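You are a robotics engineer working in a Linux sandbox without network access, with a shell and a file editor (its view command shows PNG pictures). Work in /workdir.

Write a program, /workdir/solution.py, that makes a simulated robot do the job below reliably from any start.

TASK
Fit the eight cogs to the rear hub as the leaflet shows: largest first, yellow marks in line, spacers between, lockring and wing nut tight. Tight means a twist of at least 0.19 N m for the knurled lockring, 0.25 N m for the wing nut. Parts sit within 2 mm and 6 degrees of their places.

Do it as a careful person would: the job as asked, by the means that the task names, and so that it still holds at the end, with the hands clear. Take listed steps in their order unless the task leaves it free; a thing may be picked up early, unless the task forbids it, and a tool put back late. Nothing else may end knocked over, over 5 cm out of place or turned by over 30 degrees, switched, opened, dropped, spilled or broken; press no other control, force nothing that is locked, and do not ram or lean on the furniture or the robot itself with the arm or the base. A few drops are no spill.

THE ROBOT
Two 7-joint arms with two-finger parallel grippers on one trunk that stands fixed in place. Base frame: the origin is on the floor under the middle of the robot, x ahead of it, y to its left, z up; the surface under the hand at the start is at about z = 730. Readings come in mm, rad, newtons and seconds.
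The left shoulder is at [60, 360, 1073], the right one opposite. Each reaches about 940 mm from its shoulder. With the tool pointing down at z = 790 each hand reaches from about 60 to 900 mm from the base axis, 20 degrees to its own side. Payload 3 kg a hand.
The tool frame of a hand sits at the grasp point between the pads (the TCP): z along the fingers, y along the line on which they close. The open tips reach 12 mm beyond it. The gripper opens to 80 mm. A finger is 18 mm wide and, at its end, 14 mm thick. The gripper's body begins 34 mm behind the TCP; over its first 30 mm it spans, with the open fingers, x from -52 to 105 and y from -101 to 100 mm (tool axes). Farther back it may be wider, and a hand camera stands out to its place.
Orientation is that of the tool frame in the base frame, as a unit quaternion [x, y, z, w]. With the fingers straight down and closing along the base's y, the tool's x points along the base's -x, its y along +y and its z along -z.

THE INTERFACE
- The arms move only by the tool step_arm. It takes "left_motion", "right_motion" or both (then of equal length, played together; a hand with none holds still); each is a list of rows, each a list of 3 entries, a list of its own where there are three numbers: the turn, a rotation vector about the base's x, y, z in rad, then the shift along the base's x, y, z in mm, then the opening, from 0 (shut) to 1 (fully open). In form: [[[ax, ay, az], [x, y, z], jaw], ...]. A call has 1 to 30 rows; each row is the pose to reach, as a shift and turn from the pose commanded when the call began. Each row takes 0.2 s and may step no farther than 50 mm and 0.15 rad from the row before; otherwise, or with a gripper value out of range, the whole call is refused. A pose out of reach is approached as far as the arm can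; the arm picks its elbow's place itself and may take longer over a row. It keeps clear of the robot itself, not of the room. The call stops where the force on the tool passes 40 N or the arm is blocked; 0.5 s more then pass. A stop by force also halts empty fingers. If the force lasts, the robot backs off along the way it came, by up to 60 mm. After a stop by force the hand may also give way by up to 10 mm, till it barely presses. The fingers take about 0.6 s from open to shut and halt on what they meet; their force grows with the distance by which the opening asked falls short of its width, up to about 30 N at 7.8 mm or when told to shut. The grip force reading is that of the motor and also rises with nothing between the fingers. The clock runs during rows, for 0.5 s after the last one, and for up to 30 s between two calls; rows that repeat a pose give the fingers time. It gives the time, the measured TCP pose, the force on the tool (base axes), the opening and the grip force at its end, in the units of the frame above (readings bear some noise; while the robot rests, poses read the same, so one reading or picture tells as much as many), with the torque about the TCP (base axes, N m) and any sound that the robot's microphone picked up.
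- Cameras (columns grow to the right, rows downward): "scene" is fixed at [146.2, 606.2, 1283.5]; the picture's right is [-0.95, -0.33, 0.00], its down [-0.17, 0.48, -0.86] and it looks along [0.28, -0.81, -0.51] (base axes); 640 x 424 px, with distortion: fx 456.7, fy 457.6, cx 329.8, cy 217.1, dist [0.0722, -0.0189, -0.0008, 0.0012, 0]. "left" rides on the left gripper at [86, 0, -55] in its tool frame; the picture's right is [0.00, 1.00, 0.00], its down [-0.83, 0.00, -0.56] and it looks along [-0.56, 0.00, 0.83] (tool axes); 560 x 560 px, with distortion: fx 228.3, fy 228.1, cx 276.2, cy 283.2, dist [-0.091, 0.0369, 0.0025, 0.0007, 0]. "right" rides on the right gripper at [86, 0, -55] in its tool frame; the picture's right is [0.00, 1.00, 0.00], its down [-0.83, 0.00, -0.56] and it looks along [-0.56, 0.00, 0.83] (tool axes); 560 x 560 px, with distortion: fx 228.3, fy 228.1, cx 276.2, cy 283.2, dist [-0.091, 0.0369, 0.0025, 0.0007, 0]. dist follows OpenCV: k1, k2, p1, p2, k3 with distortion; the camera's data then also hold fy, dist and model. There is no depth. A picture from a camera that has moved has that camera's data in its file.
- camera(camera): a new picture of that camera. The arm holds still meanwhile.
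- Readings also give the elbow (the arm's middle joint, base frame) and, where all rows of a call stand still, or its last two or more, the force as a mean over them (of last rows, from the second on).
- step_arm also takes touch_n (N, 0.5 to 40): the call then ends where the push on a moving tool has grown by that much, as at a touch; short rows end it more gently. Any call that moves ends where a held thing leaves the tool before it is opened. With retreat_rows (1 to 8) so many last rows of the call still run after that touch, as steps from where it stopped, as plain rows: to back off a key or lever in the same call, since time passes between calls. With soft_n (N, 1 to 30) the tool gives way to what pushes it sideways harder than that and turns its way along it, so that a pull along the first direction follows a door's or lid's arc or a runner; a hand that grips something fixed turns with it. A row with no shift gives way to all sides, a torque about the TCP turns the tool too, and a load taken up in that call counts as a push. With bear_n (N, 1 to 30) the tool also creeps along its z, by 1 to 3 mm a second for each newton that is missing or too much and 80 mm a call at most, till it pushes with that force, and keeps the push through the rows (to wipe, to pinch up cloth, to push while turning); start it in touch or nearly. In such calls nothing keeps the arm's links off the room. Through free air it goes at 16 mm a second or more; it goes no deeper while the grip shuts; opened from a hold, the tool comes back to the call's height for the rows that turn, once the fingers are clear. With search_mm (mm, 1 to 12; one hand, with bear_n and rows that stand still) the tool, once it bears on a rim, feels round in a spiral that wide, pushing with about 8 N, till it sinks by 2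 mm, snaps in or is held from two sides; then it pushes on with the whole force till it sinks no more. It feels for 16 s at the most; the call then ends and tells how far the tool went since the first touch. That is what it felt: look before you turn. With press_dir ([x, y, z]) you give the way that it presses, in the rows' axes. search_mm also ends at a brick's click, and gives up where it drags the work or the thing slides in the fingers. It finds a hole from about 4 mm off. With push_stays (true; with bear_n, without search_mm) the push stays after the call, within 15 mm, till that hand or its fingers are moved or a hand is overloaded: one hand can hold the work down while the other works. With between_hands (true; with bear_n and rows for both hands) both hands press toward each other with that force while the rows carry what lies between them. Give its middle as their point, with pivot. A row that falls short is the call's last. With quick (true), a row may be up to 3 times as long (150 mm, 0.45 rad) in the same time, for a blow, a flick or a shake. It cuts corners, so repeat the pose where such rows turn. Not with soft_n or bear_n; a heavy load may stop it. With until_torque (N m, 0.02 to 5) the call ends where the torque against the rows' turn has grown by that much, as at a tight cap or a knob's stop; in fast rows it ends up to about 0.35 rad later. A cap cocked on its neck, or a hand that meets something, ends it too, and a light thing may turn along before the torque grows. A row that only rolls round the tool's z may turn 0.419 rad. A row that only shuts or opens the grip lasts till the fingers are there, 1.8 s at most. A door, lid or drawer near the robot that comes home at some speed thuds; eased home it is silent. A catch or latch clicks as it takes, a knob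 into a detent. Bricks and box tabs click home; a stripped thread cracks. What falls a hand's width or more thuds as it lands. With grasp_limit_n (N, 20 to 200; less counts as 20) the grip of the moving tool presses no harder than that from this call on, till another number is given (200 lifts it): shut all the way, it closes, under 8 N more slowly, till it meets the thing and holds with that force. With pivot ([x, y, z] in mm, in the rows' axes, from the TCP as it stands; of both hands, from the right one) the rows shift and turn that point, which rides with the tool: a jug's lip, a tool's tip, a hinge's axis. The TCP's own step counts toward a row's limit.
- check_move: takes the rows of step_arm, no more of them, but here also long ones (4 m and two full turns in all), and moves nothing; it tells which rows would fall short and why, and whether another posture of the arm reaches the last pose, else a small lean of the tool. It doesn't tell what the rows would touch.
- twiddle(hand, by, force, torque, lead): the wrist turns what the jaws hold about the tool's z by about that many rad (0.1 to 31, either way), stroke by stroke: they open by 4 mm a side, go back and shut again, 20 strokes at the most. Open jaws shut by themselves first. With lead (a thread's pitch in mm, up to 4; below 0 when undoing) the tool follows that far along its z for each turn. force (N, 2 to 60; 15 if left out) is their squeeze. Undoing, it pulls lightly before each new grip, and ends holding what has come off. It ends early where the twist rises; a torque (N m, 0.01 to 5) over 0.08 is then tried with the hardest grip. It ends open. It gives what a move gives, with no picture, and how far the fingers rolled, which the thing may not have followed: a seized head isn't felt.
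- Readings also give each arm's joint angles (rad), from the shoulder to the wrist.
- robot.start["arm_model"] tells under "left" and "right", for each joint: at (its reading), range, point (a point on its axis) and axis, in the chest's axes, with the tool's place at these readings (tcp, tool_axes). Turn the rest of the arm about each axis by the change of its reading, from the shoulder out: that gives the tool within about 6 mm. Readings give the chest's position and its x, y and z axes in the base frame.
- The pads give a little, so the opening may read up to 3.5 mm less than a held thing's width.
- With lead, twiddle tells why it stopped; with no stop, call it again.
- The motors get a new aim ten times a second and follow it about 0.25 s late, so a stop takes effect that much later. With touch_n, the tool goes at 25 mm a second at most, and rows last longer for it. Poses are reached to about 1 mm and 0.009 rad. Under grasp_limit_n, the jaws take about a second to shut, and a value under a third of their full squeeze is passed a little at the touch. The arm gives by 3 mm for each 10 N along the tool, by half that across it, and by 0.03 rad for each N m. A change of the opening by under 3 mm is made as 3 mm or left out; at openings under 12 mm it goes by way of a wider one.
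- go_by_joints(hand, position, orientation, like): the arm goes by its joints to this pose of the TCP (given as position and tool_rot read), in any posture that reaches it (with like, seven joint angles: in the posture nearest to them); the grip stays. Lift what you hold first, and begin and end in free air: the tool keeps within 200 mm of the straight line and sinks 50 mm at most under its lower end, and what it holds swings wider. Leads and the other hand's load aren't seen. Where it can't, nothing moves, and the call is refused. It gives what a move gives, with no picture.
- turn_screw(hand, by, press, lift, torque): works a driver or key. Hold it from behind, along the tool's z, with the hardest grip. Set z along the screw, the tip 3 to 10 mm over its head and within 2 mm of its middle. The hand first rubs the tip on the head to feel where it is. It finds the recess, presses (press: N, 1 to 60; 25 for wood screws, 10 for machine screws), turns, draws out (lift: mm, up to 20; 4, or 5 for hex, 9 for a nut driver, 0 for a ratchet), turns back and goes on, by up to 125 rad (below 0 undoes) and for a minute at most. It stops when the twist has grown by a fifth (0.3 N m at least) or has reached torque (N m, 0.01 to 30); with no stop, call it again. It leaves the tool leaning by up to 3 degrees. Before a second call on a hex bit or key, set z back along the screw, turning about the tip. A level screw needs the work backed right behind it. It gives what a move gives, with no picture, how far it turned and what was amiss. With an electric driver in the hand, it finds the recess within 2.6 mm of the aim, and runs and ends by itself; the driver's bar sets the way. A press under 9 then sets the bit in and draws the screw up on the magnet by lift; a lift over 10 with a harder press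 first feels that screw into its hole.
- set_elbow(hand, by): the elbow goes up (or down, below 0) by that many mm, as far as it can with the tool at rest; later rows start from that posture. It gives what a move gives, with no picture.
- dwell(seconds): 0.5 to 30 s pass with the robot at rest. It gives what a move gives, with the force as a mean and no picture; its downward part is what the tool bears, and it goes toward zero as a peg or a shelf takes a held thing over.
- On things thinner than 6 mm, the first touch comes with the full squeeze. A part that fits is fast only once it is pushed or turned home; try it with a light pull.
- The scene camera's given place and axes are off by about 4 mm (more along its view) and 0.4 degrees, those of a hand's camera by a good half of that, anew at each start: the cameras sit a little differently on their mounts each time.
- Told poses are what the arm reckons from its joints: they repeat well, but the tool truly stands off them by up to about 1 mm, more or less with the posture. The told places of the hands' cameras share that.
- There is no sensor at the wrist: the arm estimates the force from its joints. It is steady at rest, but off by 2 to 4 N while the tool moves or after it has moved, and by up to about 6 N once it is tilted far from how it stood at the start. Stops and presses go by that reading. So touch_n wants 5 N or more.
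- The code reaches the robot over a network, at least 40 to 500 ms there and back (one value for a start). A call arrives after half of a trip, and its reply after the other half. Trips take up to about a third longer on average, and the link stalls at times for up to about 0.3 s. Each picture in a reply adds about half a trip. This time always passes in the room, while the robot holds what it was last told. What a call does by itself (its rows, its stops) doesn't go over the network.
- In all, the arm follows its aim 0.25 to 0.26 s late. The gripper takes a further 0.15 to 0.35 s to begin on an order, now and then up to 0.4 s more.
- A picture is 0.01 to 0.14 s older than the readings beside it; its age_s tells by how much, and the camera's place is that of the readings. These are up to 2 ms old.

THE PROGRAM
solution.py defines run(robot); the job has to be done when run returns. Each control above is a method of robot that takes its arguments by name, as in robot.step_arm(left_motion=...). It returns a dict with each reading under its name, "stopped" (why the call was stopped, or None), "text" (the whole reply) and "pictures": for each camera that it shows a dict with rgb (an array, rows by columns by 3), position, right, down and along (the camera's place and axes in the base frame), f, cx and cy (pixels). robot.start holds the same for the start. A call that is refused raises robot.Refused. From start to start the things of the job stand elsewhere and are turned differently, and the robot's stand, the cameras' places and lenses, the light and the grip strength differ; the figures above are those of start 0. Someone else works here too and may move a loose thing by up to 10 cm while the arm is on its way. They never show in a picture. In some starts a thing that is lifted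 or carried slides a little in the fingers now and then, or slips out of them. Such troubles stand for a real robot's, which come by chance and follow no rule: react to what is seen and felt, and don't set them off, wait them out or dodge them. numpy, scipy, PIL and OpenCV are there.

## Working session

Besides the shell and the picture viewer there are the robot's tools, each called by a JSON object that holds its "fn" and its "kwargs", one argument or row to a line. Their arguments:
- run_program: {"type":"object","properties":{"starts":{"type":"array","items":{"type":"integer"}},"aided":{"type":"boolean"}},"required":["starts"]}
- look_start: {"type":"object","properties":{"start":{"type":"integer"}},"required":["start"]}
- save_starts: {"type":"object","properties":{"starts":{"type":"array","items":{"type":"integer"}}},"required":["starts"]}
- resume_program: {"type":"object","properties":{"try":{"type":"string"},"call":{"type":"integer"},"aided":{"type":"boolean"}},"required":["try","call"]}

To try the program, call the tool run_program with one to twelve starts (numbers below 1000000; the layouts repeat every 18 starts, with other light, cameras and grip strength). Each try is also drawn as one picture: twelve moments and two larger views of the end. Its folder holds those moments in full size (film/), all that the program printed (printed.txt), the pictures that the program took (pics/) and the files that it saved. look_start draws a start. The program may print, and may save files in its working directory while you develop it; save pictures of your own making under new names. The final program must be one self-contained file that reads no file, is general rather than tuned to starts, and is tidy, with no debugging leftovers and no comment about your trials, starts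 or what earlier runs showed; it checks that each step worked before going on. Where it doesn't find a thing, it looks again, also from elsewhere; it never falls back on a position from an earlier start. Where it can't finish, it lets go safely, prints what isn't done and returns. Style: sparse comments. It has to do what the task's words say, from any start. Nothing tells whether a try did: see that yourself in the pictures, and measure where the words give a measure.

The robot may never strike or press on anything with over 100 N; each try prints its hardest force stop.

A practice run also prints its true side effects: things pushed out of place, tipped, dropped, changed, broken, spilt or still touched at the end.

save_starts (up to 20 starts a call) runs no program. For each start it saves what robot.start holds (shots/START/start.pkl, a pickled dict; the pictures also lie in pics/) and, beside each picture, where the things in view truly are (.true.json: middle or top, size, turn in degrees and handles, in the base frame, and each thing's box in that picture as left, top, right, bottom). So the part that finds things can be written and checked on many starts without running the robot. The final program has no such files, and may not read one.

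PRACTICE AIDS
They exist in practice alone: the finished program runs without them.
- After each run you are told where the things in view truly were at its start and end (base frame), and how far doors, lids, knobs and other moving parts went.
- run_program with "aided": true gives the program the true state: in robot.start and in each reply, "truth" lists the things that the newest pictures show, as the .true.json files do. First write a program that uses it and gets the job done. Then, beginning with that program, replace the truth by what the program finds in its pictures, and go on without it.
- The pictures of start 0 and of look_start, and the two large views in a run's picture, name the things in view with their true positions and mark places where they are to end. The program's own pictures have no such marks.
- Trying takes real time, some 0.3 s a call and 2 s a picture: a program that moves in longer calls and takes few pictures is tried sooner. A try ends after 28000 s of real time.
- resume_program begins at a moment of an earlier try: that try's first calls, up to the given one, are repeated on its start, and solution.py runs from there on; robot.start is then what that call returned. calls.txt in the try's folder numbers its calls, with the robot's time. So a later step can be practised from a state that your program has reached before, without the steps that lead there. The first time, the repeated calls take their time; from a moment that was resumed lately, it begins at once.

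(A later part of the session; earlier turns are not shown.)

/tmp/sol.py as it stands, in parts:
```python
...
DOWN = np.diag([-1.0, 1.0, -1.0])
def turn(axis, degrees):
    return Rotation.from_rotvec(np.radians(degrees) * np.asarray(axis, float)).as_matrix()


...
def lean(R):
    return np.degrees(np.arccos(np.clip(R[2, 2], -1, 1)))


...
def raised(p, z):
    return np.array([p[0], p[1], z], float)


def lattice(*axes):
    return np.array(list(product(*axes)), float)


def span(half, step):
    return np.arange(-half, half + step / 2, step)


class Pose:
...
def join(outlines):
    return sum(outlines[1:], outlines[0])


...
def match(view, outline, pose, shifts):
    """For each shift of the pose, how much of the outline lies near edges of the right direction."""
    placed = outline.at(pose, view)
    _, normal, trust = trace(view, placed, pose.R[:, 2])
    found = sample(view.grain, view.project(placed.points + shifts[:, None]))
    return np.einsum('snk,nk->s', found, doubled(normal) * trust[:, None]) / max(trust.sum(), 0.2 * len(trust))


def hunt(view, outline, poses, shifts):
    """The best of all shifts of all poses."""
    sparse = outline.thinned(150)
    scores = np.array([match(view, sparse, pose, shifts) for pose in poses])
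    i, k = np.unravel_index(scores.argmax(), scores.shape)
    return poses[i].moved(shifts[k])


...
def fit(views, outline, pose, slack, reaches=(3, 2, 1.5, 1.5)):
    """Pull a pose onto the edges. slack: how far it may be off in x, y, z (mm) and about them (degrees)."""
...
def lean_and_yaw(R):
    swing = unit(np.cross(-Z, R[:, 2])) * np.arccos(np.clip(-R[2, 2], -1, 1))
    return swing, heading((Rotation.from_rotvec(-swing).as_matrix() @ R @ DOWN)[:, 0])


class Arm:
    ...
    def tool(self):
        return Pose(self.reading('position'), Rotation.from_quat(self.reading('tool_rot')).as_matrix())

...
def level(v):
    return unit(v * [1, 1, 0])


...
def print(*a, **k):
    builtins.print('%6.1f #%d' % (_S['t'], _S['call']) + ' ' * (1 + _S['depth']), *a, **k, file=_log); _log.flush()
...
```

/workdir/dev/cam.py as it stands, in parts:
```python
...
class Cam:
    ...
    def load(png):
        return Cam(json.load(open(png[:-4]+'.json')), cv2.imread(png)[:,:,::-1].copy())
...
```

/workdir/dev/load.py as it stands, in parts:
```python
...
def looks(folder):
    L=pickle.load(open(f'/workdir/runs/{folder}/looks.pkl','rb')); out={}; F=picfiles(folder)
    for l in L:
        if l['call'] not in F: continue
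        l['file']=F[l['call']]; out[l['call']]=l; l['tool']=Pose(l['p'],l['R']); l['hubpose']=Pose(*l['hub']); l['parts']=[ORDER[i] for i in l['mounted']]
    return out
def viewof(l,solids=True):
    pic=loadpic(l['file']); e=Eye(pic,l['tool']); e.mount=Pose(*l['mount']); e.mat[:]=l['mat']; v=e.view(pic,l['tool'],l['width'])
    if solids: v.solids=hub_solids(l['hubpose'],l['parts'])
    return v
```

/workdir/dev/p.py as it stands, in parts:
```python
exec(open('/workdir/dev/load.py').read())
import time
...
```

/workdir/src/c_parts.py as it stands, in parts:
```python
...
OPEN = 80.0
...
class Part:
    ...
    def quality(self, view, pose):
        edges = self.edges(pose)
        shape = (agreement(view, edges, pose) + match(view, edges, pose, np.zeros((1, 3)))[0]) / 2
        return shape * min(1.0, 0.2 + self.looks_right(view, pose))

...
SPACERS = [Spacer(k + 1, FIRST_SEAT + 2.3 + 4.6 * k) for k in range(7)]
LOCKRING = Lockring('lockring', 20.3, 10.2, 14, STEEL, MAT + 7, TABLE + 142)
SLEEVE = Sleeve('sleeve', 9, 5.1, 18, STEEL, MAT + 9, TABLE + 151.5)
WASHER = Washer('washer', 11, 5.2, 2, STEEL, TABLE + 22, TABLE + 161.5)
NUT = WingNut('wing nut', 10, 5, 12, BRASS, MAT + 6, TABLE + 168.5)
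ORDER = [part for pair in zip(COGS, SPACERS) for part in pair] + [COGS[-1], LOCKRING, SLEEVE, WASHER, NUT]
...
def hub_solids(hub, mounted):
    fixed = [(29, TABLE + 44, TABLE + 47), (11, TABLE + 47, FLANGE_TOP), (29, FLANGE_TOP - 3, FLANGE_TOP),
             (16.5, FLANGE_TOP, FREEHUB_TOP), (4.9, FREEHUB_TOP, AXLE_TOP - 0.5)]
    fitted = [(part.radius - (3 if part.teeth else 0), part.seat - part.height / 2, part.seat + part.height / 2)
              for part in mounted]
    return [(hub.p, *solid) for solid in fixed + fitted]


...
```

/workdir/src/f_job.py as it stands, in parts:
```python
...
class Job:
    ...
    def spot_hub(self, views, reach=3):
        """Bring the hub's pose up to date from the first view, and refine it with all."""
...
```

```bash
cd /workdir && cat > /tmp/ih.py <<'E'
exec(open('/workdir/dev/load.py').read())
import re
rows=[]
for f in sorted(os.listdir('runs')):
    if f<'023' or not os.path.exists(f'runs/{f}/looks.pkl'): continue
    try: L=looks(f)
    except Exception as e: continue
    last=None
    for c,l in L.items():
        if 'line_up' not in l['by'] or l['part'] is None or not l['truth']: continue
        part=ORDER[l['part']]
        if part.bore>15 : continue
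        key={'lockring':'lockring','sleeve':'sleeve','washer':'washer','wing nut':'nut'}[part.name]
        t=[t for t in l['truth'] if key in t['name']]
        if not t: continue
        t=t[0]; v=viewof(l,False); tool=l['tool']
        tp=np.array(t['centre'],float)
        if part is NUT: tp[2]-=5.5
        g=Pose(tp+[0,0,0.3],turn(Z,t['yaw']))
        steady=fit([v],part.outline,g,(2,2,0.05,0,0,0))
        slid=hunt(v,part.outline,[g],lattice(span(6,1.5),[0],span(6,1.5))@tool.R.T)
        slid=fit([v],part.outline,slid,(2,2,2,0,0,0))
        print(f,c,part.name,'lean %.0f'%lean(tool.R@DOWN),'tilt',t['tilt'],'q %.2f %.2f'%(part.quality(v,steady),part.quality(v,slid)),steady.p-g.p,slid.p-g.p)
E
python3 /tmp/ih.py
```

```text
023_start0 24 sleeve lean 34 tilt 0 q 0.66 0.46 [ 0.98 -0.21  0.  ] [ 0.39  1.11 -6.45]
023_start0 26 sleeve lean 34 tilt 0 q 0.60 0.53 [0.56 0.33 0.  ] [ 0.64  0.66 -4.22]
023_start4 30 sleeve lean 90 tilt 1 q 0.53 0.62 [-0.09  0.68  0.  ] [ 0.5  -3.   -5.94]
023_start4 32 sleeve lean 90 tilt 1 q 0.61 0.67 [-0.12  0.52  0.  ] [0.3  1.74 0.93]
023_start7 25 sleeve lean 34 tilt 0 q 0.44 0.53 [-0.29  0.58 -0.  ] [ 0.23 -1.38 -6.32]
023_start7 27 sleeve lean 34 tilt 0 q 0.62 0.59 [-0.37 -0.45  0.  ] [-0.17  2.28  5.27]
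024_start0 24 sleeve lean 34 tilt 0 q 0.62 0.44 [0.51 0.53 0.  ] [ 0.47  1.99 -7.47]
024_start0 26 sleeve lean 34 tilt 0 q 0.62 0.52 [ 0.15 -0.11  0.  ] [ 0.29  0.92 -6.27]
024_start3 37 sleeve lean 20 tilt 0 q 0.55 0.60 [-0.46  0.22  0.  ] [-0.2   2.46  2.92]
024_start3 39 sleeve lean 20 tilt 0 q 0.50 0.52 [-0.24  0.04  0.  ] [-0.18 -0.68 -1.83]
024_start7 25 sleeve lean 34 tilt 0 q 0.43 0.39 [ 0.42 -0.08 -0.  ] [ 0.04 -2.17 -7.  ]
024_start7 27 sleeve lean 34 tilt 0 q 0.61 0.56 [-0.3   0.14  0.  ] [-0.18  1.08  2.01]
026_start0 650 sleeve lean 34 tilt 1 q 0.67 0.67 [0.56 0.41 0.  ] [0.56 0.35 0.15]
026_start0 652 sleeve lean 34 tilt 0 q 0.68 0.74 [ 0.3  -0.51  0.  ] [ 0.26 -1.25  1.5 ]
026_start0 674 washer lean 0 tilt 0 q 0.65 0.73 [1.3 0.7 0. ] [-2.38  0.65  2.67]
026_start0 676 washer lean 0 tilt 1 q 0.57 0.57 [0.23 0.35 0.  ] [-3.88  0.12  2.93]
026_start9 624 sleeve lean 20 tilt 1 q 0.46 0.57 [-0.23  1.18 -0.  ] [-0.48  4.83  5.05]
026_start9 626 sleeve lean 20 tilt 1 q 0.44 0.53 [-0.7   0.78 -0.  ] [-0.63  4.9   5.49]
026_start9 633 sleeve lean 20 tilt 1 q 0.49 0.53 [-0.38  0.9  -0.  ] [-0.42  1.8   1.38]
026_start9 635 sleeve lean 20 tilt 1 q 0.35 0.45 [-0.44 -0.2   0.  ] [-0.49  4.44  5.18]
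026_start9 642 sleeve lean 20 tilt 2 q 0.50 0.55 [-0.69  0.42  0.  ] [-0.75  2.25  2.61]
026_start9 644 sleeve lean 20 tilt 2 q 0.46 0.54 [-0.48  0.86 -0.  ] [-0.57  2.74  2.74]
026_start9 651 sleeve lean 20 tilt 3 q 0.54 0.45 [-0.83  0.51  0.  ] [-0.37 -0.77 -1.93]
026_start9 653 sleeve lean 20 tilt 3 q 0.51 0.45 [-0.56  0.71  0.  ] [-0.49 -0.56 -1.88]
026_start9 660 sleeve lean 20 tilt 4 q 0.58 0.55 [-0.94  0.55  0.  ] [-0.91 -0.33 -1.2 ]
026_start9 662 sleeve lean 20 tilt 4 q 0.56 0.54 [-1.13 -0.18  0.  ] [-1.3   3.06  3.83]
```

```bash
cd /workdir && cat > /tmp/ih2.py <<'E'
exec(open('/workdir/dev/load.py').read())
NAMES = {21: 'twenty-one', 19: 'nineteen', 17: 'seventeen', 16: 'sixteen', 15: 'fifteen', 14: 'fourteen', 13: 'thirteen', 12: 'twelve'}
def _key(part): return NAMES[part.teeth] if part.teeth else 'spacer' if part in SPACERS else part.name.split()[-1]
for f in sorted(os.listdir('runs')):
    if not os.path.exists(f'runs/{f}/looks.pkl'): continue
    try: L=pickle.load(open(f'runs/{f}/looks.pkl','rb'))
    except Exception as e: continue
    out=[];lastp=None
    for l in L:
        if 'line_up' not in l['by'] or l['part'] is None or not l['truth']: continue
        part=ORDER[l['part']]; tool=Pose(l['p'],l['R'])
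        t=sorted([t for t in l['truth'] if _key(part) in t['name']],key=lambda t:np.linalg.norm(t['centre']-tool.p))
        if not t: continue
        t=t[0]; d=np.array(t['centre'])-tool.p
        h=level(tool.R[:,0]); s='%s(%.0f,%.0f,t%d)'%(part.name[:2]+part.name[-1],d@h,d[2],t['tilt'])
        if part is not lastp: out.append(s)
        lastp=part
    print(f,' '.join(out))
E
python3 /tmp/ih2.py; grep -il "slid\|slip" runs/*/printed.txt runs/*/log.txt | tr '\n' ' '
```

```text
021_start0 
021_start10 
021_start4 
021_start6 sp1(2,-8,t0)
021_start7 sle(1,-10,t0)
021_start9 21g(-1,6,t0)
022_start0 sle(1,-10,t0)
022_start10 
022_start4 sle(1,-1,t0)
022_start6 sp1(2,-8,t0) 19g(2,-8,t0) sp2(2,-7,t0) 17g(2,-10,t2) sp3(2,-7,t0) 16g(2,-9,t0) sp4(2,-8,t0)
022_start7 sle(2,-10,t0)
022_start9 21g(-0,6,t0) sp1(2,-7,t0) 19g(1,-8,t0) sp2(1,-7,t0) 17g(0,-7,t1)
023_start0 sle(1,-10,t0)
023_start10 
023_start2 
023_start4 sle(3,-1,t1)
023_start7 sle(2,-9,t0)
023_start9 
024_start0 sle(2,-11,t0)
024_start10 
024_start3 sle(1,-10,t0)
024_start7 sle(1,-11,t0)
024_start9 
025_start0 21g(0,6,t0)
025_start13 21g(1,7,t1)
025_start16 21g(2,6,t0)
025_start3 21g(-0,7,t0)
025_start4 21g(0,6,t0)
025_start9 21g(0,6,t0)
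026_start0 21g(1,7,t0) sp1(1,-8,t0) 19g(2,-12,t1) sp2(1,-7,t1) 17g(1,-8,t0) sp3(2,-7,t0) 16g(0,-12,t2) sp4(2,-8,t0) 15g(1,-8,t1) sp5(-1,-13,t2) 14g(2,-8,t0) sp6(1,-7,t1) 13g(2,-8,t0) sp7(1,-10,t1) 12g(1,-10,t0) sle(2,-10,t1) war(1,-8,t0)
026_start9 21g(-0,7,t0) sp1(2,-8,t0) 19g(2,-8,t0) sp2(2,-8,t1) 17g(1,-8,t0) sp3(2,-7,t0) 16g(2,-7,t0) sp4(1,-7,t0) 15g(2,-10,t4) sp5(1,-8,t0) 14g(2,-8,t0) sp6(1,-7,t0) 13g(2,-7,t0) sp7(0,-10,t1) 12g(1,-9,t0) sle(1,-10,t1)
runs/023_start0/log.txt runs/024_start0/log.txt runs/026_start9/log.txt 
```

```bash
cd /workdir && cat > /tmp/ih3.py <<'E'
exec(open('/workdir/dev/load.py').read())
for f in sorted(os.listdir('runs')):
    if f<'022' or not os.path.exists(f'runs/{f}/looks.pkl'): continue
    try: L=looks(f)
    except Exception as e: continue
    n=0
    for c,l in L.items():
        if 'line_up' not in l['by'] or l['part'] is None: continue
        part=ORDER[l['part']]
        if part.bore>15 : continue
        key={'lockring':'lockring','sleeve':'sleeve','washer':'washer','wing nut':'nut'}[part.name]
        t=[t for t in l['truth'] or [] if key in t['name']]
        v=viewof(l,False); tool=l['tool']
        if t and part is not NUT: g=Pose(np.array(t[0]['centre'],float)+[0,0,.3])
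        else:
            tl=lean(tool.R@DOWN); hold=min(part.holds,key=lambda h:abs(h[0]-tl))
            g=Pose(tool.p-hold[1]*Z-hold[0]/24*turn(Z,lean_and_yaw(tool.R)[1])[:,0])
        zs=np.array([6,4.5,3,1.5,0,-1.5,-3,-4.5,-6])
        print(f,c,part.name[:6],'%.0f'%lean(tool.R@DOWN),match(v,part.outline,g,zs[:,None]*Z), 'q %.2f'%part.quality(v,fit([v],part.outline,g,(2,2,.05,0,0,0))))
E
python3 /tmp/ih3.py
```

```text
022_start0 37 lockri 0 [ 0.07 -0.04 -0.02  0.4   0.72  0.49  0.12  0.05  0.06] q 0.64
022_start0 39 lockri 0 [-0.05 -0.01  0.06  0.46  0.74  0.48  0.12  0.08  0.16] q 0.60
022_start0 79 sleeve 34 [0.25 0.26 0.31 0.45 0.57 0.58 0.59 0.5  0.35] q 0.66
022_start0 81 sleeve 34 [0.3  0.42 0.51 0.59 0.61 0.61 0.49 0.34 0.3 ] q 0.73
022_start0 88 sleeve 34 [0.21 0.27 0.37 0.48 0.55 0.55 0.55 0.45 0.31] q 0.66
022_start0 90 sleeve 34 [0.28 0.26 0.31 0.44 0.54 0.6  0.66 0.56 0.39] q 0.70
022_start0 97 sleeve 34 [0.18 0.26 0.39 0.54 0.62 0.6  0.57 0.45 0.27] q 0.66
022_start0 99 sleeve 34 [0.29 0.36 0.35 0.45 0.64 0.75 0.74 0.72 0.57] q 0.72
022_start0 106 sleeve 49 [0.3  0.29 0.29 0.3  0.31 0.32 0.33 0.33 0.33] q 0.37
022_start0 108 sleeve 49 [0.55 0.54 0.52 0.49 0.47 0.45 0.44 0.42 0.41] q 0.57
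022_start10 31 lockri 0 [-0.01 -0.01  0.08  0.3   0.79  0.73  0.19  0.06  0.1 ] q 0.77
022_start10 33 lockri 0 [-0.04 -0.05  0.02  0.31  0.74  0.69  0.18  0.07  0.18] q 0.71
022_start4 34 sleeve 90 [-0.08  0.03 -0.04  0.1   0.63  0.85  0.7   0.38  0.33] q 0.55
022_start4 36 sleeve 98 [-0.1  -0.33 -0.27 -0.06  0.38  0.57  0.77  0.64  0.37] q 0.39
022_start4 57 washer 0 [0.1  0.13 0.1  0.02 0.74 0.7  0.15 0.47 0.46] q 0.80
022_start4 59 washer 0 [0.19 0.09 0.08 0.21 0.73 0.68 0.25 0.45 0.46] q 0.79
022_start4 77 wing n 20 [-0.26 -0.18 -0.06  0.22  0.5   0.58  0.31  0.05  0.1 ] q 0.58
022_start4 79 wing n 20 [-0.06 -0.03  0.03  0.25  0.47  0.59  0.32  0.14  0.2 ] q 0.56
022_start7 25 sleeve 34 [0.38 0.39 0.36 0.36 0.52 0.62 0.6  0.48 0.36] q 0.46
022_start7 27 sleeve 51 [0.35 0.32 0.32 0.32 0.33 0.32 0.32 0.31 0.3 ] q 0.19
022_start7 33 sleeve 63 [0.03 0.09 0.19 0.27 0.32 0.33 0.29 0.23 0.18] q 0.25
022_start7 35 sleeve 82 [ 0.08  0.09 -0.02 -0.14 -0.06  0.14  0.23  0.21  0.12] q 0.26
022_start7 42 sleeve 82 [-0.2  -0.14 -0.09 -0.1  -0.11 -0.04  0.16  0.29  0.3 ] q 0.11
022_start7 44 sleeve 82 [ 0.06  0.12  0.07 -0.06 -0.11  0.03  0.19  0.22  0.15] q -0.04
022_start7 62 washer 0 [-0.12 -0.08 -0.1  -0.09  0.31  0.28  0.04  0.42  0.45] q 0.43
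022_start7 64 washer 0 [ 0.05  0.08 -0.18 -0.15  0.28  0.3   0.06  0.41  0.45] q 0.41
023_start0 24 sleeve 34 [0.24 0.25 0.33 0.45 0.54 0.59 0.62 0.54 0.39] q 0.66
023_start0 26 sleeve 34 [0.14 0.2  0.32 0.45 0.56 0.64 0.64 0.48 0.28] q 0.61
023_start0 48 washer 0 [-0.06  0.01  0.1   0.52  0.67  0.19  0.4   0.47  0.33] q 0.58
023_start0 50 washer 0 [ 0.01 -0.07 -0.03  0.28  0.48  0.14  0.41  0.49  0.32] q 0.50
023_start0 69 wing n 20 [-0.26 -0.18 -0.04  0.29  0.49  0.5   0.24  0.1   0.15] q 0.50
023_start0 71 wing n 20 [-0.02 -0.04 -0.05  0.2   0.5   0.52  0.29  0.17  0.19] q 0.49
023_start10 27 lockri 0 [-0.02  0.    0.09  0.33  0.82  0.72  0.18  0.03  0.04] q 0.79
023_start10 29 lockri 0 [ 0.01  0.02 -0.02  0.29  0.76  0.64  0.17  0.07  0.19] q 0.71
023_start2 27 lockri 0 [0.05 0.04 0.05 0.27 0.68 0.54 0.12 0.07 0.14] q 0.66
023_start2 29 lockri 0 [-0.1  -0.04  0.08  0.4   0.76  0.5   0.07  0.08  0.22] q 0.74
023_start4 30 sleeve 90 [-0.13 -0.03 -0.01  0.03  0.53  0.8   0.75  0.43  0.35] q 0.53
023_start4 32 sleeve 90 [0.08 0.27 0.31 0.23 0.61 0.87 0.74 0.46 0.37] q 0.63
023_start4 54 washer 0 [0.1  0.17 0.09 0.41 0.86 0.29 0.36 0.51 0.35] q 0.86
023_start4 56 washer 0 [0.24 0.05 0.08 0.6  0.79 0.31 0.35 0.49 0.32] q 0.82
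023_start4 74 washer 20 [-0.22 -0.12  0.05  0.38  0.59  0.39  0.09  0.02  0.13] q 0.55
023_start4 76 washer 20 [-0.19 -0.25 -0.14  0.33  0.56  0.38  0.05  0.    0.11] q 0.57
023_start4 96 wing n 20 [-0.16 -0.11  0.01  0.31  0.55  0.43  0.07  0.1   0.16] q 0.51
023_start4 98 wing n 20 [-0.02 -0.01  0.12  0.39  0.61  0.47  0.1   0.12  0.16] q 0.54
023_start7 25 sleeve 34 [0.33 0.33 0.32 0.32 0.41 0.54 0.62 0.56 0.41] q 0.45
023_start7 27 sleeve 34 [0.08 0.17 0.4  0.58 0.6  0.52 0.41 0.26 0.21] q 0.63
023_start7 47 washer 0 [-0.09 -0.16 -0.06  0.46  0.45  0.03  0.43  0.46  0.33] q 0.48
023_start7 49 washer 0 [ 0.01  0.01 -0.22  0.21  0.37  0.05  0.37  0.45  0.3 ] q 0.40
023_start7 69 wing n 20 [-0.23 -0.14  0.05  0.35  0.52  0.41  0.13  0.06  0.08] q 0.45
023_start7 71 wing n 20 [ 0.01 -0.03  0.02  0.33  0.6   0.49  0.19  0.14  0.15] q 0.54
023_start9 31 lockri 0 [0.16 0.08 0.03 0.14 0.78 0.81 0.21 0.05 0.05] q 0.84
023_start9 33 lockri 0 [0.01 0.03 0.1  0.24 0.63 0.72 0.19 0.03 0.12] q 0.76
024_start0 24 sleeve 34 [0.21 0.29 0.42 0.55 0.59 0.58 0.49 0.33 0.19] q 0.62
024_start0 26 sleeve 34 [0.15 0.16 0.23 0.39 0.56 0.65 0.69 0.65 0.51] q 0.62
024_start0 48 washer 0 [-0.08  0.04  0.05  0.27  0.7   0.62  0.19  0.48  0.43] q 0.72
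024_start0 50 washer 0 [ 0.05 -0.04 -0.07 -0.03  0.47  0.47  0.16  0.47  0.42] q 0.55
024_start0 79 wing n 4 [-0.12 -0.08 -0.12  0.24  0.81  0.8   0.29  0.06  0.01] q 0.74
024_start0 81 wing n 4 [-0.24 -0.13 -0.12  0.22  0.78  0.8   0.26  0.07  0.05] q 0.71
024_start10 25 lockri 0 [-0.02  0.02  0.08  0.23  0.67  0.81  0.29  0.07  0.13] q 0.76
024_start10 27 lockri 0 [-0.05 -0.01 -0.01  0.21  0.63  0.78  0.3   0.1   0.16] q 0.73
024_start3 37 sleeve 20 [-0.21 -0.22 -0.24  0.11  0.61  0.5   0.23  0.16  0.29] q 0.54
024_start3 39 sleeve 20 [ 0.16  0.13 -0.08  0.11  0.57  0.55  0.29  0.2   0.29] q 0.50
024_start3 59 washer 0 [ 0.16  0.16 -0.08  0.3   0.64  0.32  0.26  0.46  0.34] q 0.64
024_start3 61 washer 0 [-0.12 -0.06 -0.01  0.35  0.64  0.34  0.25  0.49  0.39] q 0.64
024_start3 81 wing n 20 [-0.23 -0.12  0.1   0.39  0.56  0.53  0.16  0.09  0.17] q 0.56
024_start3 83 wing n 20 [-0.08 -0.08  0.01  0.3   0.6   0.57  0.26  0.14  0.18] q 0.57
024_start7 25 sleeve 34 [0.37 0.35 0.3  0.37 0.49 0.51 0.47 0.39 0.3 ] q 0.41
024_start7 27 sleeve 34 [0.06 0.06 0.16 0.42 0.57 0.57 0.54 0.43 0.31] q 0.63
024_start7 46 washer 0 [-0.14 -0.12 -0.1   0.11  0.32  0.03  0.28  0.48  0.34] q 0.37
024_start7 48 washer 0 [ 0.03  0.02 -0.23  0.09  0.39  0.08  0.29  0.47  0.32] q 0.41
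024_start7 68 wing n 20 [-0.25 -0.16  0.    0.29  0.5   0.51  0.23  0.09  0.17] q 0.55
024_start7 70 wing n 20 [ 0.03 -0.   -0.02  0.2   0.54  0.58  0.27  0.13  0.2 ] q 0.55
024_start9 27 lockri 0 [ 0.16 -0.    0.09  0.55  0.86  0.4   0.09  0.    0.06] q 0.83
024_start9 29 lockri 0 [0.01 0.02 0.18 0.53 0.77 0.35 0.09 0.12 0.18] q 0.71
026_start0 596 lockri 0 [ 0.06  0.02 -0.11  0.13  0.5   0.74  0.55  0.14  0.15] q 0.52
026_start0 598 lockri 1 [-0.08 -0.02 -0.04  0.14  0.49  0.78  0.57  0.14  0.08] q 0.61
026_start0 650 sleeve 34 [0.19 0.27 0.45 0.59 0.66 0.63 0.57 0.45 0.29] q 0.67
026_start0 652 sleeve 34 [0.2  0.31 0.38 0.47 0.61 0.73 0.75 0.74 0.61] q 0.70
026_start0 674 washer 0 [-0.06  0.05  0.22  0.62  0.59  0.21  0.48  0.4   0.28] q 0.65
026_start0 676 washer 0 [ 0.03 -0.05 -0.03  0.18  0.56  0.24  0.34  0.51  0.34] q 0.55
026_start0 696 wing n 20 [-0.08 -0.03  0.27  0.5   0.59  0.38  0.07  0.07  0.14] q 0.55
026_start0 698 wing n 20 [-0.03  0.04  0.3   0.55  0.64  0.39  0.1   0.15  0.18] q 0.60
026_start9 564 lockri 0 [0.15 0.05 0.01 0.27 0.84 0.7  0.15 0.   0.04] q 0.86
026_start9 566 lockri 0 [0.02 0.02 0.09 0.39 0.76 0.59 0.15 0.07 0.16] q 0.77
026_start9 624 sleeve 20 [-0.08 -0.1  -0.05  0.04  0.38  0.46  0.26  0.16  0.26] q 0.46
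026_start9 626 sleeve 20 [0.03 0.1  0.04 0.15 0.45 0.43 0.38 0.32 0.32] q 0.45
026_start9 633 sleeve 20 [-0.16 -0.06 -0.04  0.11  0.46  0.5   0.22  0.19  0.28] q 0.48
026_start9 635 sleeve 20 [-0.03  0.06  0.04  0.21  0.38  0.24  0.17  0.21  0.25] q 0.38
026_start9 642 sleeve 20 [-0.05 -0.03 -0.06  0.16  0.49  0.36  0.16  0.29  0.36] q 0.49
026_start9 644 sleeve 20 [0.05 0.1  0.04 0.15 0.48 0.45 0.21 0.24 0.32] q 0.46
026_start9 651 sleeve 20 [-0.16 -0.07 -0.03  0.11  0.49  0.45  0.21  0.23  0.34] q 0.51
026_start9 653 sleeve 20 [0.04 0.08 0.02 0.16 0.48 0.49 0.19 0.21 0.31] q 0.48
026_start9 660 sleeve 20 [-0.12 -0.05 -0.06  0.09  0.46  0.48  0.19  0.25  0.33] q 0.57
026_start9 662 sleeve 20 [0.1  0.04 0.08 0.29 0.4  0.23 0.23 0.29 0.22] q 0.54
026_start9 683 washer 0 [-0.06 -0.17 -0.15  0.35  0.29  0.17  0.49  0.4   0.31] q 0.39
026_start9 685 washer 0 [-0.04 -0.1  -0.07  0.43  0.41  0.14  0.45  0.4   0.24] q 0.46
026_start9 723 wing n 0 [-0.23 -0.16 -0.21  0.26  0.76  0.35  0.04  0.18 -0.11] q 0.67
026_start9 725 wing n 0 [-0.16 -0.04 -0.2   0.29  0.73  0.35  0.01  0.18 -0.11] q 0.66
```

```bash
cd /workdir && cat > /tmp/ck.py <<'E'
exec(open('/workdir/dev/load.py').read())
def on_hub(view,hub,part):
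    seat=Pose(raised(hub.p,part.seat),hub.R)
    poses=[seat]+[Pose(seat.p,turn(turn(Z,a)[:,0],9)@seat.R) for a in range(0,360,45) if part.width>OPEN]
    pose=hunt(view,part.outline,poses,lattice([0],[0],np.arange(-2,max(part.entry-part.seat,6)+2,0.5)))
    t=2*(part.width>OPEN)
    pose=fit([view],part.outline,pose,(0.3,0.3,2,t,t,0))
    return part.quality(view,pose),pose.p[2]-part.seat,lean(pose.R)
def seated(view,hub,part):
    seat=Pose(raised(hub.p,part.seat),hub.R)
    pose=hunt(view,part.outline,[seat],lattice([0],[0],span(2,0.5)))
    pose=fit([view],part.outline,pose,(0.3,0.3,1,0,0,0))
    return part.quality(view,pose),pose.p[2]-part.seat
for f in sorted(os.listdir('runs')):
    if f<'022' or not os.path.exists(f'runs/{f}/looks.pkl'): continue
    try: L=looks(f)
    except Exception as e: continue
    for c,l in L.items():
        if 'check' not in l['by']: continue
        part=ORDER[l['part']]; v=viewof(l)
        j=Job.__new__(Job); j.hub=l['hubpose']; j.mounted=l['parts']; j.spot_hub([v])
        s='%s %d %-9s any %.2f %.1f t%.0f seated %.2f %.1f'%(f,c,part.name[:9],*on_hub(v,j.hub,part),*seated(v,j.hub,part))
        if part is not NUT:
            nx=ORDER[l['part']+1]; v.solids=hub_solids(j.hub,j.mounted+[part])
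            s+='  | absent %-9s any %.2f %.1f t%.0f seated %.2f %.1f'%(nx.name[:9],*on_hub(v,j.hub,nx),*seated(v,j.hub,nx))
        if f>='025' or part.teeth==21: print(s)
E
python3 /tmp/ck.py
```

```text
022_start9 56 21-tooth  any 0.79 -1.4 t0 seated 0.79 -1.3  | absent spacer 1  any 0.08 -2.3 t0 seated 0.08 -2.1
026_start0 55 21-tooth  any 0.83 20.0 t9 seated 0.02 1.2  | absent spacer 1  any 0.09 15.4 t0 seated 0.06 2.0
026_start0 79 spacer 1  any 0.69 -0.4 t0 seated 0.70 -0.6  | absent 19-tooth  any 0.05 3.6 t0 seated 0.04 2.3
026_start0 104 19-tooth  any 0.67 0.9 t0 seated 0.67 1.0  | absent spacer 2  any 0.10 -1.2 t0 seated 0.09 -1.5
026_start0 128 spacer 2  any 0.69 0.4 t0 seated 0.70 -0.0  | absent 17-tooth  any 0.05 3.5 t0 seated 0.05 2.8
026_start0 151 17-tooth  any 0.61 0.4 t0 seated 0.61 0.5  | absent spacer 3  any 0.10 -1.9 t0 seated 0.10 -2.0
026_start0 174 spacer 3  any 0.71 -0.0 t0 seated 0.71 -0.3  | absent 16-tooth  any 0.07 21.9 t0 seated 0.01 -2.5
026_start0 197 16-tooth  any 0.60 1.4 t0 seated 0.60 1.4  | absent spacer 4  any 0.10 -1.5 t0 seated 0.10 -1.7
026_start0 220 spacer 4  any 0.68 1.1 t0 seated 0.68 0.6  | absent 15-tooth  any 0.12 10.9 t0 seated 0.00 -1.9
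026_start0 243 15-tooth  any 0.61 0.9 t0 seated 0.61 1.0  | absent spacer 5  any 0.10 -1.5 t0 seated 0.10 -1.8
026_start0 266 spacer 5  any 0.65 1.6 t0 seated 0.65 1.4  | absent 14-tooth  any 0.03 -2.5 t0 seated 0.03 -2.4
026_start0 289 14-tooth  any 0.51 1.6 t0 seated 0.51 1.6  | absent spacer 6  any 0.10 -1.5 t0 seated 0.10 -1.7
026_start0 312 spacer 6  any 0.75 0.6 t0 seated 0.74 0.6  | absent 13-tooth  any 0.04 -1.5 t0 seated 0.04 -1.7
026_start0 539 13-tooth  any 0.63 1.3 t0 seated 0.63 1.2  | absent spacer 7  any 0.08 -0.8 t0 seated 0.08 -1.0
026_start0 561 spacer 7  any 0.71 0.2 t0 seated 0.71 0.2  | absent 12-tooth  any 0.03 -2.9 t0 seated 0.03 -2.7
026_start0 585 12-tooth  any 0.72 1.0 t0 seated 0.72 1.0  | absent lockring  any 0.20 -2.2 t0 seated 0.20 -2.0
026_start0 639 lockring  any 0.66 0.9 t0 seated 0.66 0.9  | absent sleeve    any 0.15 -2.6 t0 seated 0.13 -1.9
026_start0 661 sleeve    any 0.51 -0.7 t0 seated 0.51 -0.9  | absent washer    any 0.08 -3.8 t0 seated 0.33 -1.8
026_start0 685 washer    any 0.68 -0.4 t0 seated 0.68 -0.4  | absent wing nut  any 0.01 12.0 t0 seated 0.01 -2.5
026_start0 762 wing nut  any 0.60 -0.6 t0 seated 0.60 -0.8
026_start9 56 21-tooth  any 0.82 19.1 t9 seated 0.07 -1.9  | absent spacer 1  any 0.09 14.9 t0 seated 0.06 2.0
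026_start9 80 spacer 1  any 0.68 1.0 t0 seated 0.68 1.0  | absent 19-tooth  any 0.04 4.1 t0 seated 0.03 2.0
026_start9 105 19-tooth  any 0.69 0.2 t0 seated 0.69 0.4  | absent spacer 2  any 0.09 -1.1 t0 seated 0.09 -1.6
026_start9 129 spacer 2  any 0.72 -0.1 t0 seated 0.72 -0.7  | absent 17-tooth  any 0.11 6.6 t0 seated 0.04 2.5
026_start9 152 17-tooth  any 0.43 1.7 t0 seated 0.43 1.8  | absent spacer 3  any 0.09 -1.4 t0 seated 0.09 -1.6
026_start9 175 spacer 3  any 0.72 0.1 t0 seated 0.73 -0.1  | absent 16-tooth  any 0.08 20.3 t0 seated 0.02 -1.6
026_start9 198 16-tooth  any 0.64 0.9 t0 seated 0.63 1.0  | absent spacer 4  any 0.10 -1.4 t0 seated 0.10 -1.6
026_start9 220 spacer 4  any 0.70 0.7 t0 seated 0.71 0.4  | absent 15-tooth  any 0.06 9.5 t0 seated 0.01 -2.1
026_start9 243 15-tooth  any 0.67 0.6 t0 seated 0.67 0.6  | absent spacer 5  any 0.10 -2.0 t0 seated 0.10 -2.0
026_start9 266 spacer 5  any 0.66 1.4 t0 seated 0.66 1.3  | absent 14-tooth  any 0.02 -2.7 t0 seated 0.02 -2.4
026_start9 289 14-tooth  any 0.73 0.5 t0 seated 0.73 0.5  | absent spacer 6  any 0.10 -1.9 t0 seated 0.10 -1.9
026_start9 312 spacer 6  any 0.75 -0.0 t0 seated 0.75 -0.0  | absent 13-tooth  any 0.02 -2.1 t0 seated 0.02 -1.9
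026_start9 506 13-tooth  any 0.69 0.9 t0 seated 0.69 0.9  | absent spacer 7  any 0.09 -1.7 t0 seated 0.09 -1.8
026_start9 529 spacer 7  any 0.68 0.8 t0 seated 0.68 0.8  | absent 12-tooth  any 0.03 -2.5 t0 seated 0.03 -2.2
026_start9 553 12-tooth  any 0.76 0.9 t0 seated 0.76 0.9  | absent lockring  any 0.21 -2.5 t0 seated 0.21 -2.1
026_start9 611 lockring  any 0.64 1.2 t0 seated 0.63 1.2  | absent sleeve    any 0.14 0.0 t0 seated 0.14 0.1
026_start9 671 sleeve    any 0.61 -0.7 t0 seated 0.61 -0.8  | absent washer    any 0.08 -3.1 t0 seated 0.06 -2.4
026_start9 694 washer    any 0.71 0.5 t0 seated 0.71 0.4  | absent wing nut  any 0.02 -2.0 t0 seated 0.02 -2.0
026_start9 774 wing nut  any 0.16 -0.4 t0 seated 0.16 -0.4
```

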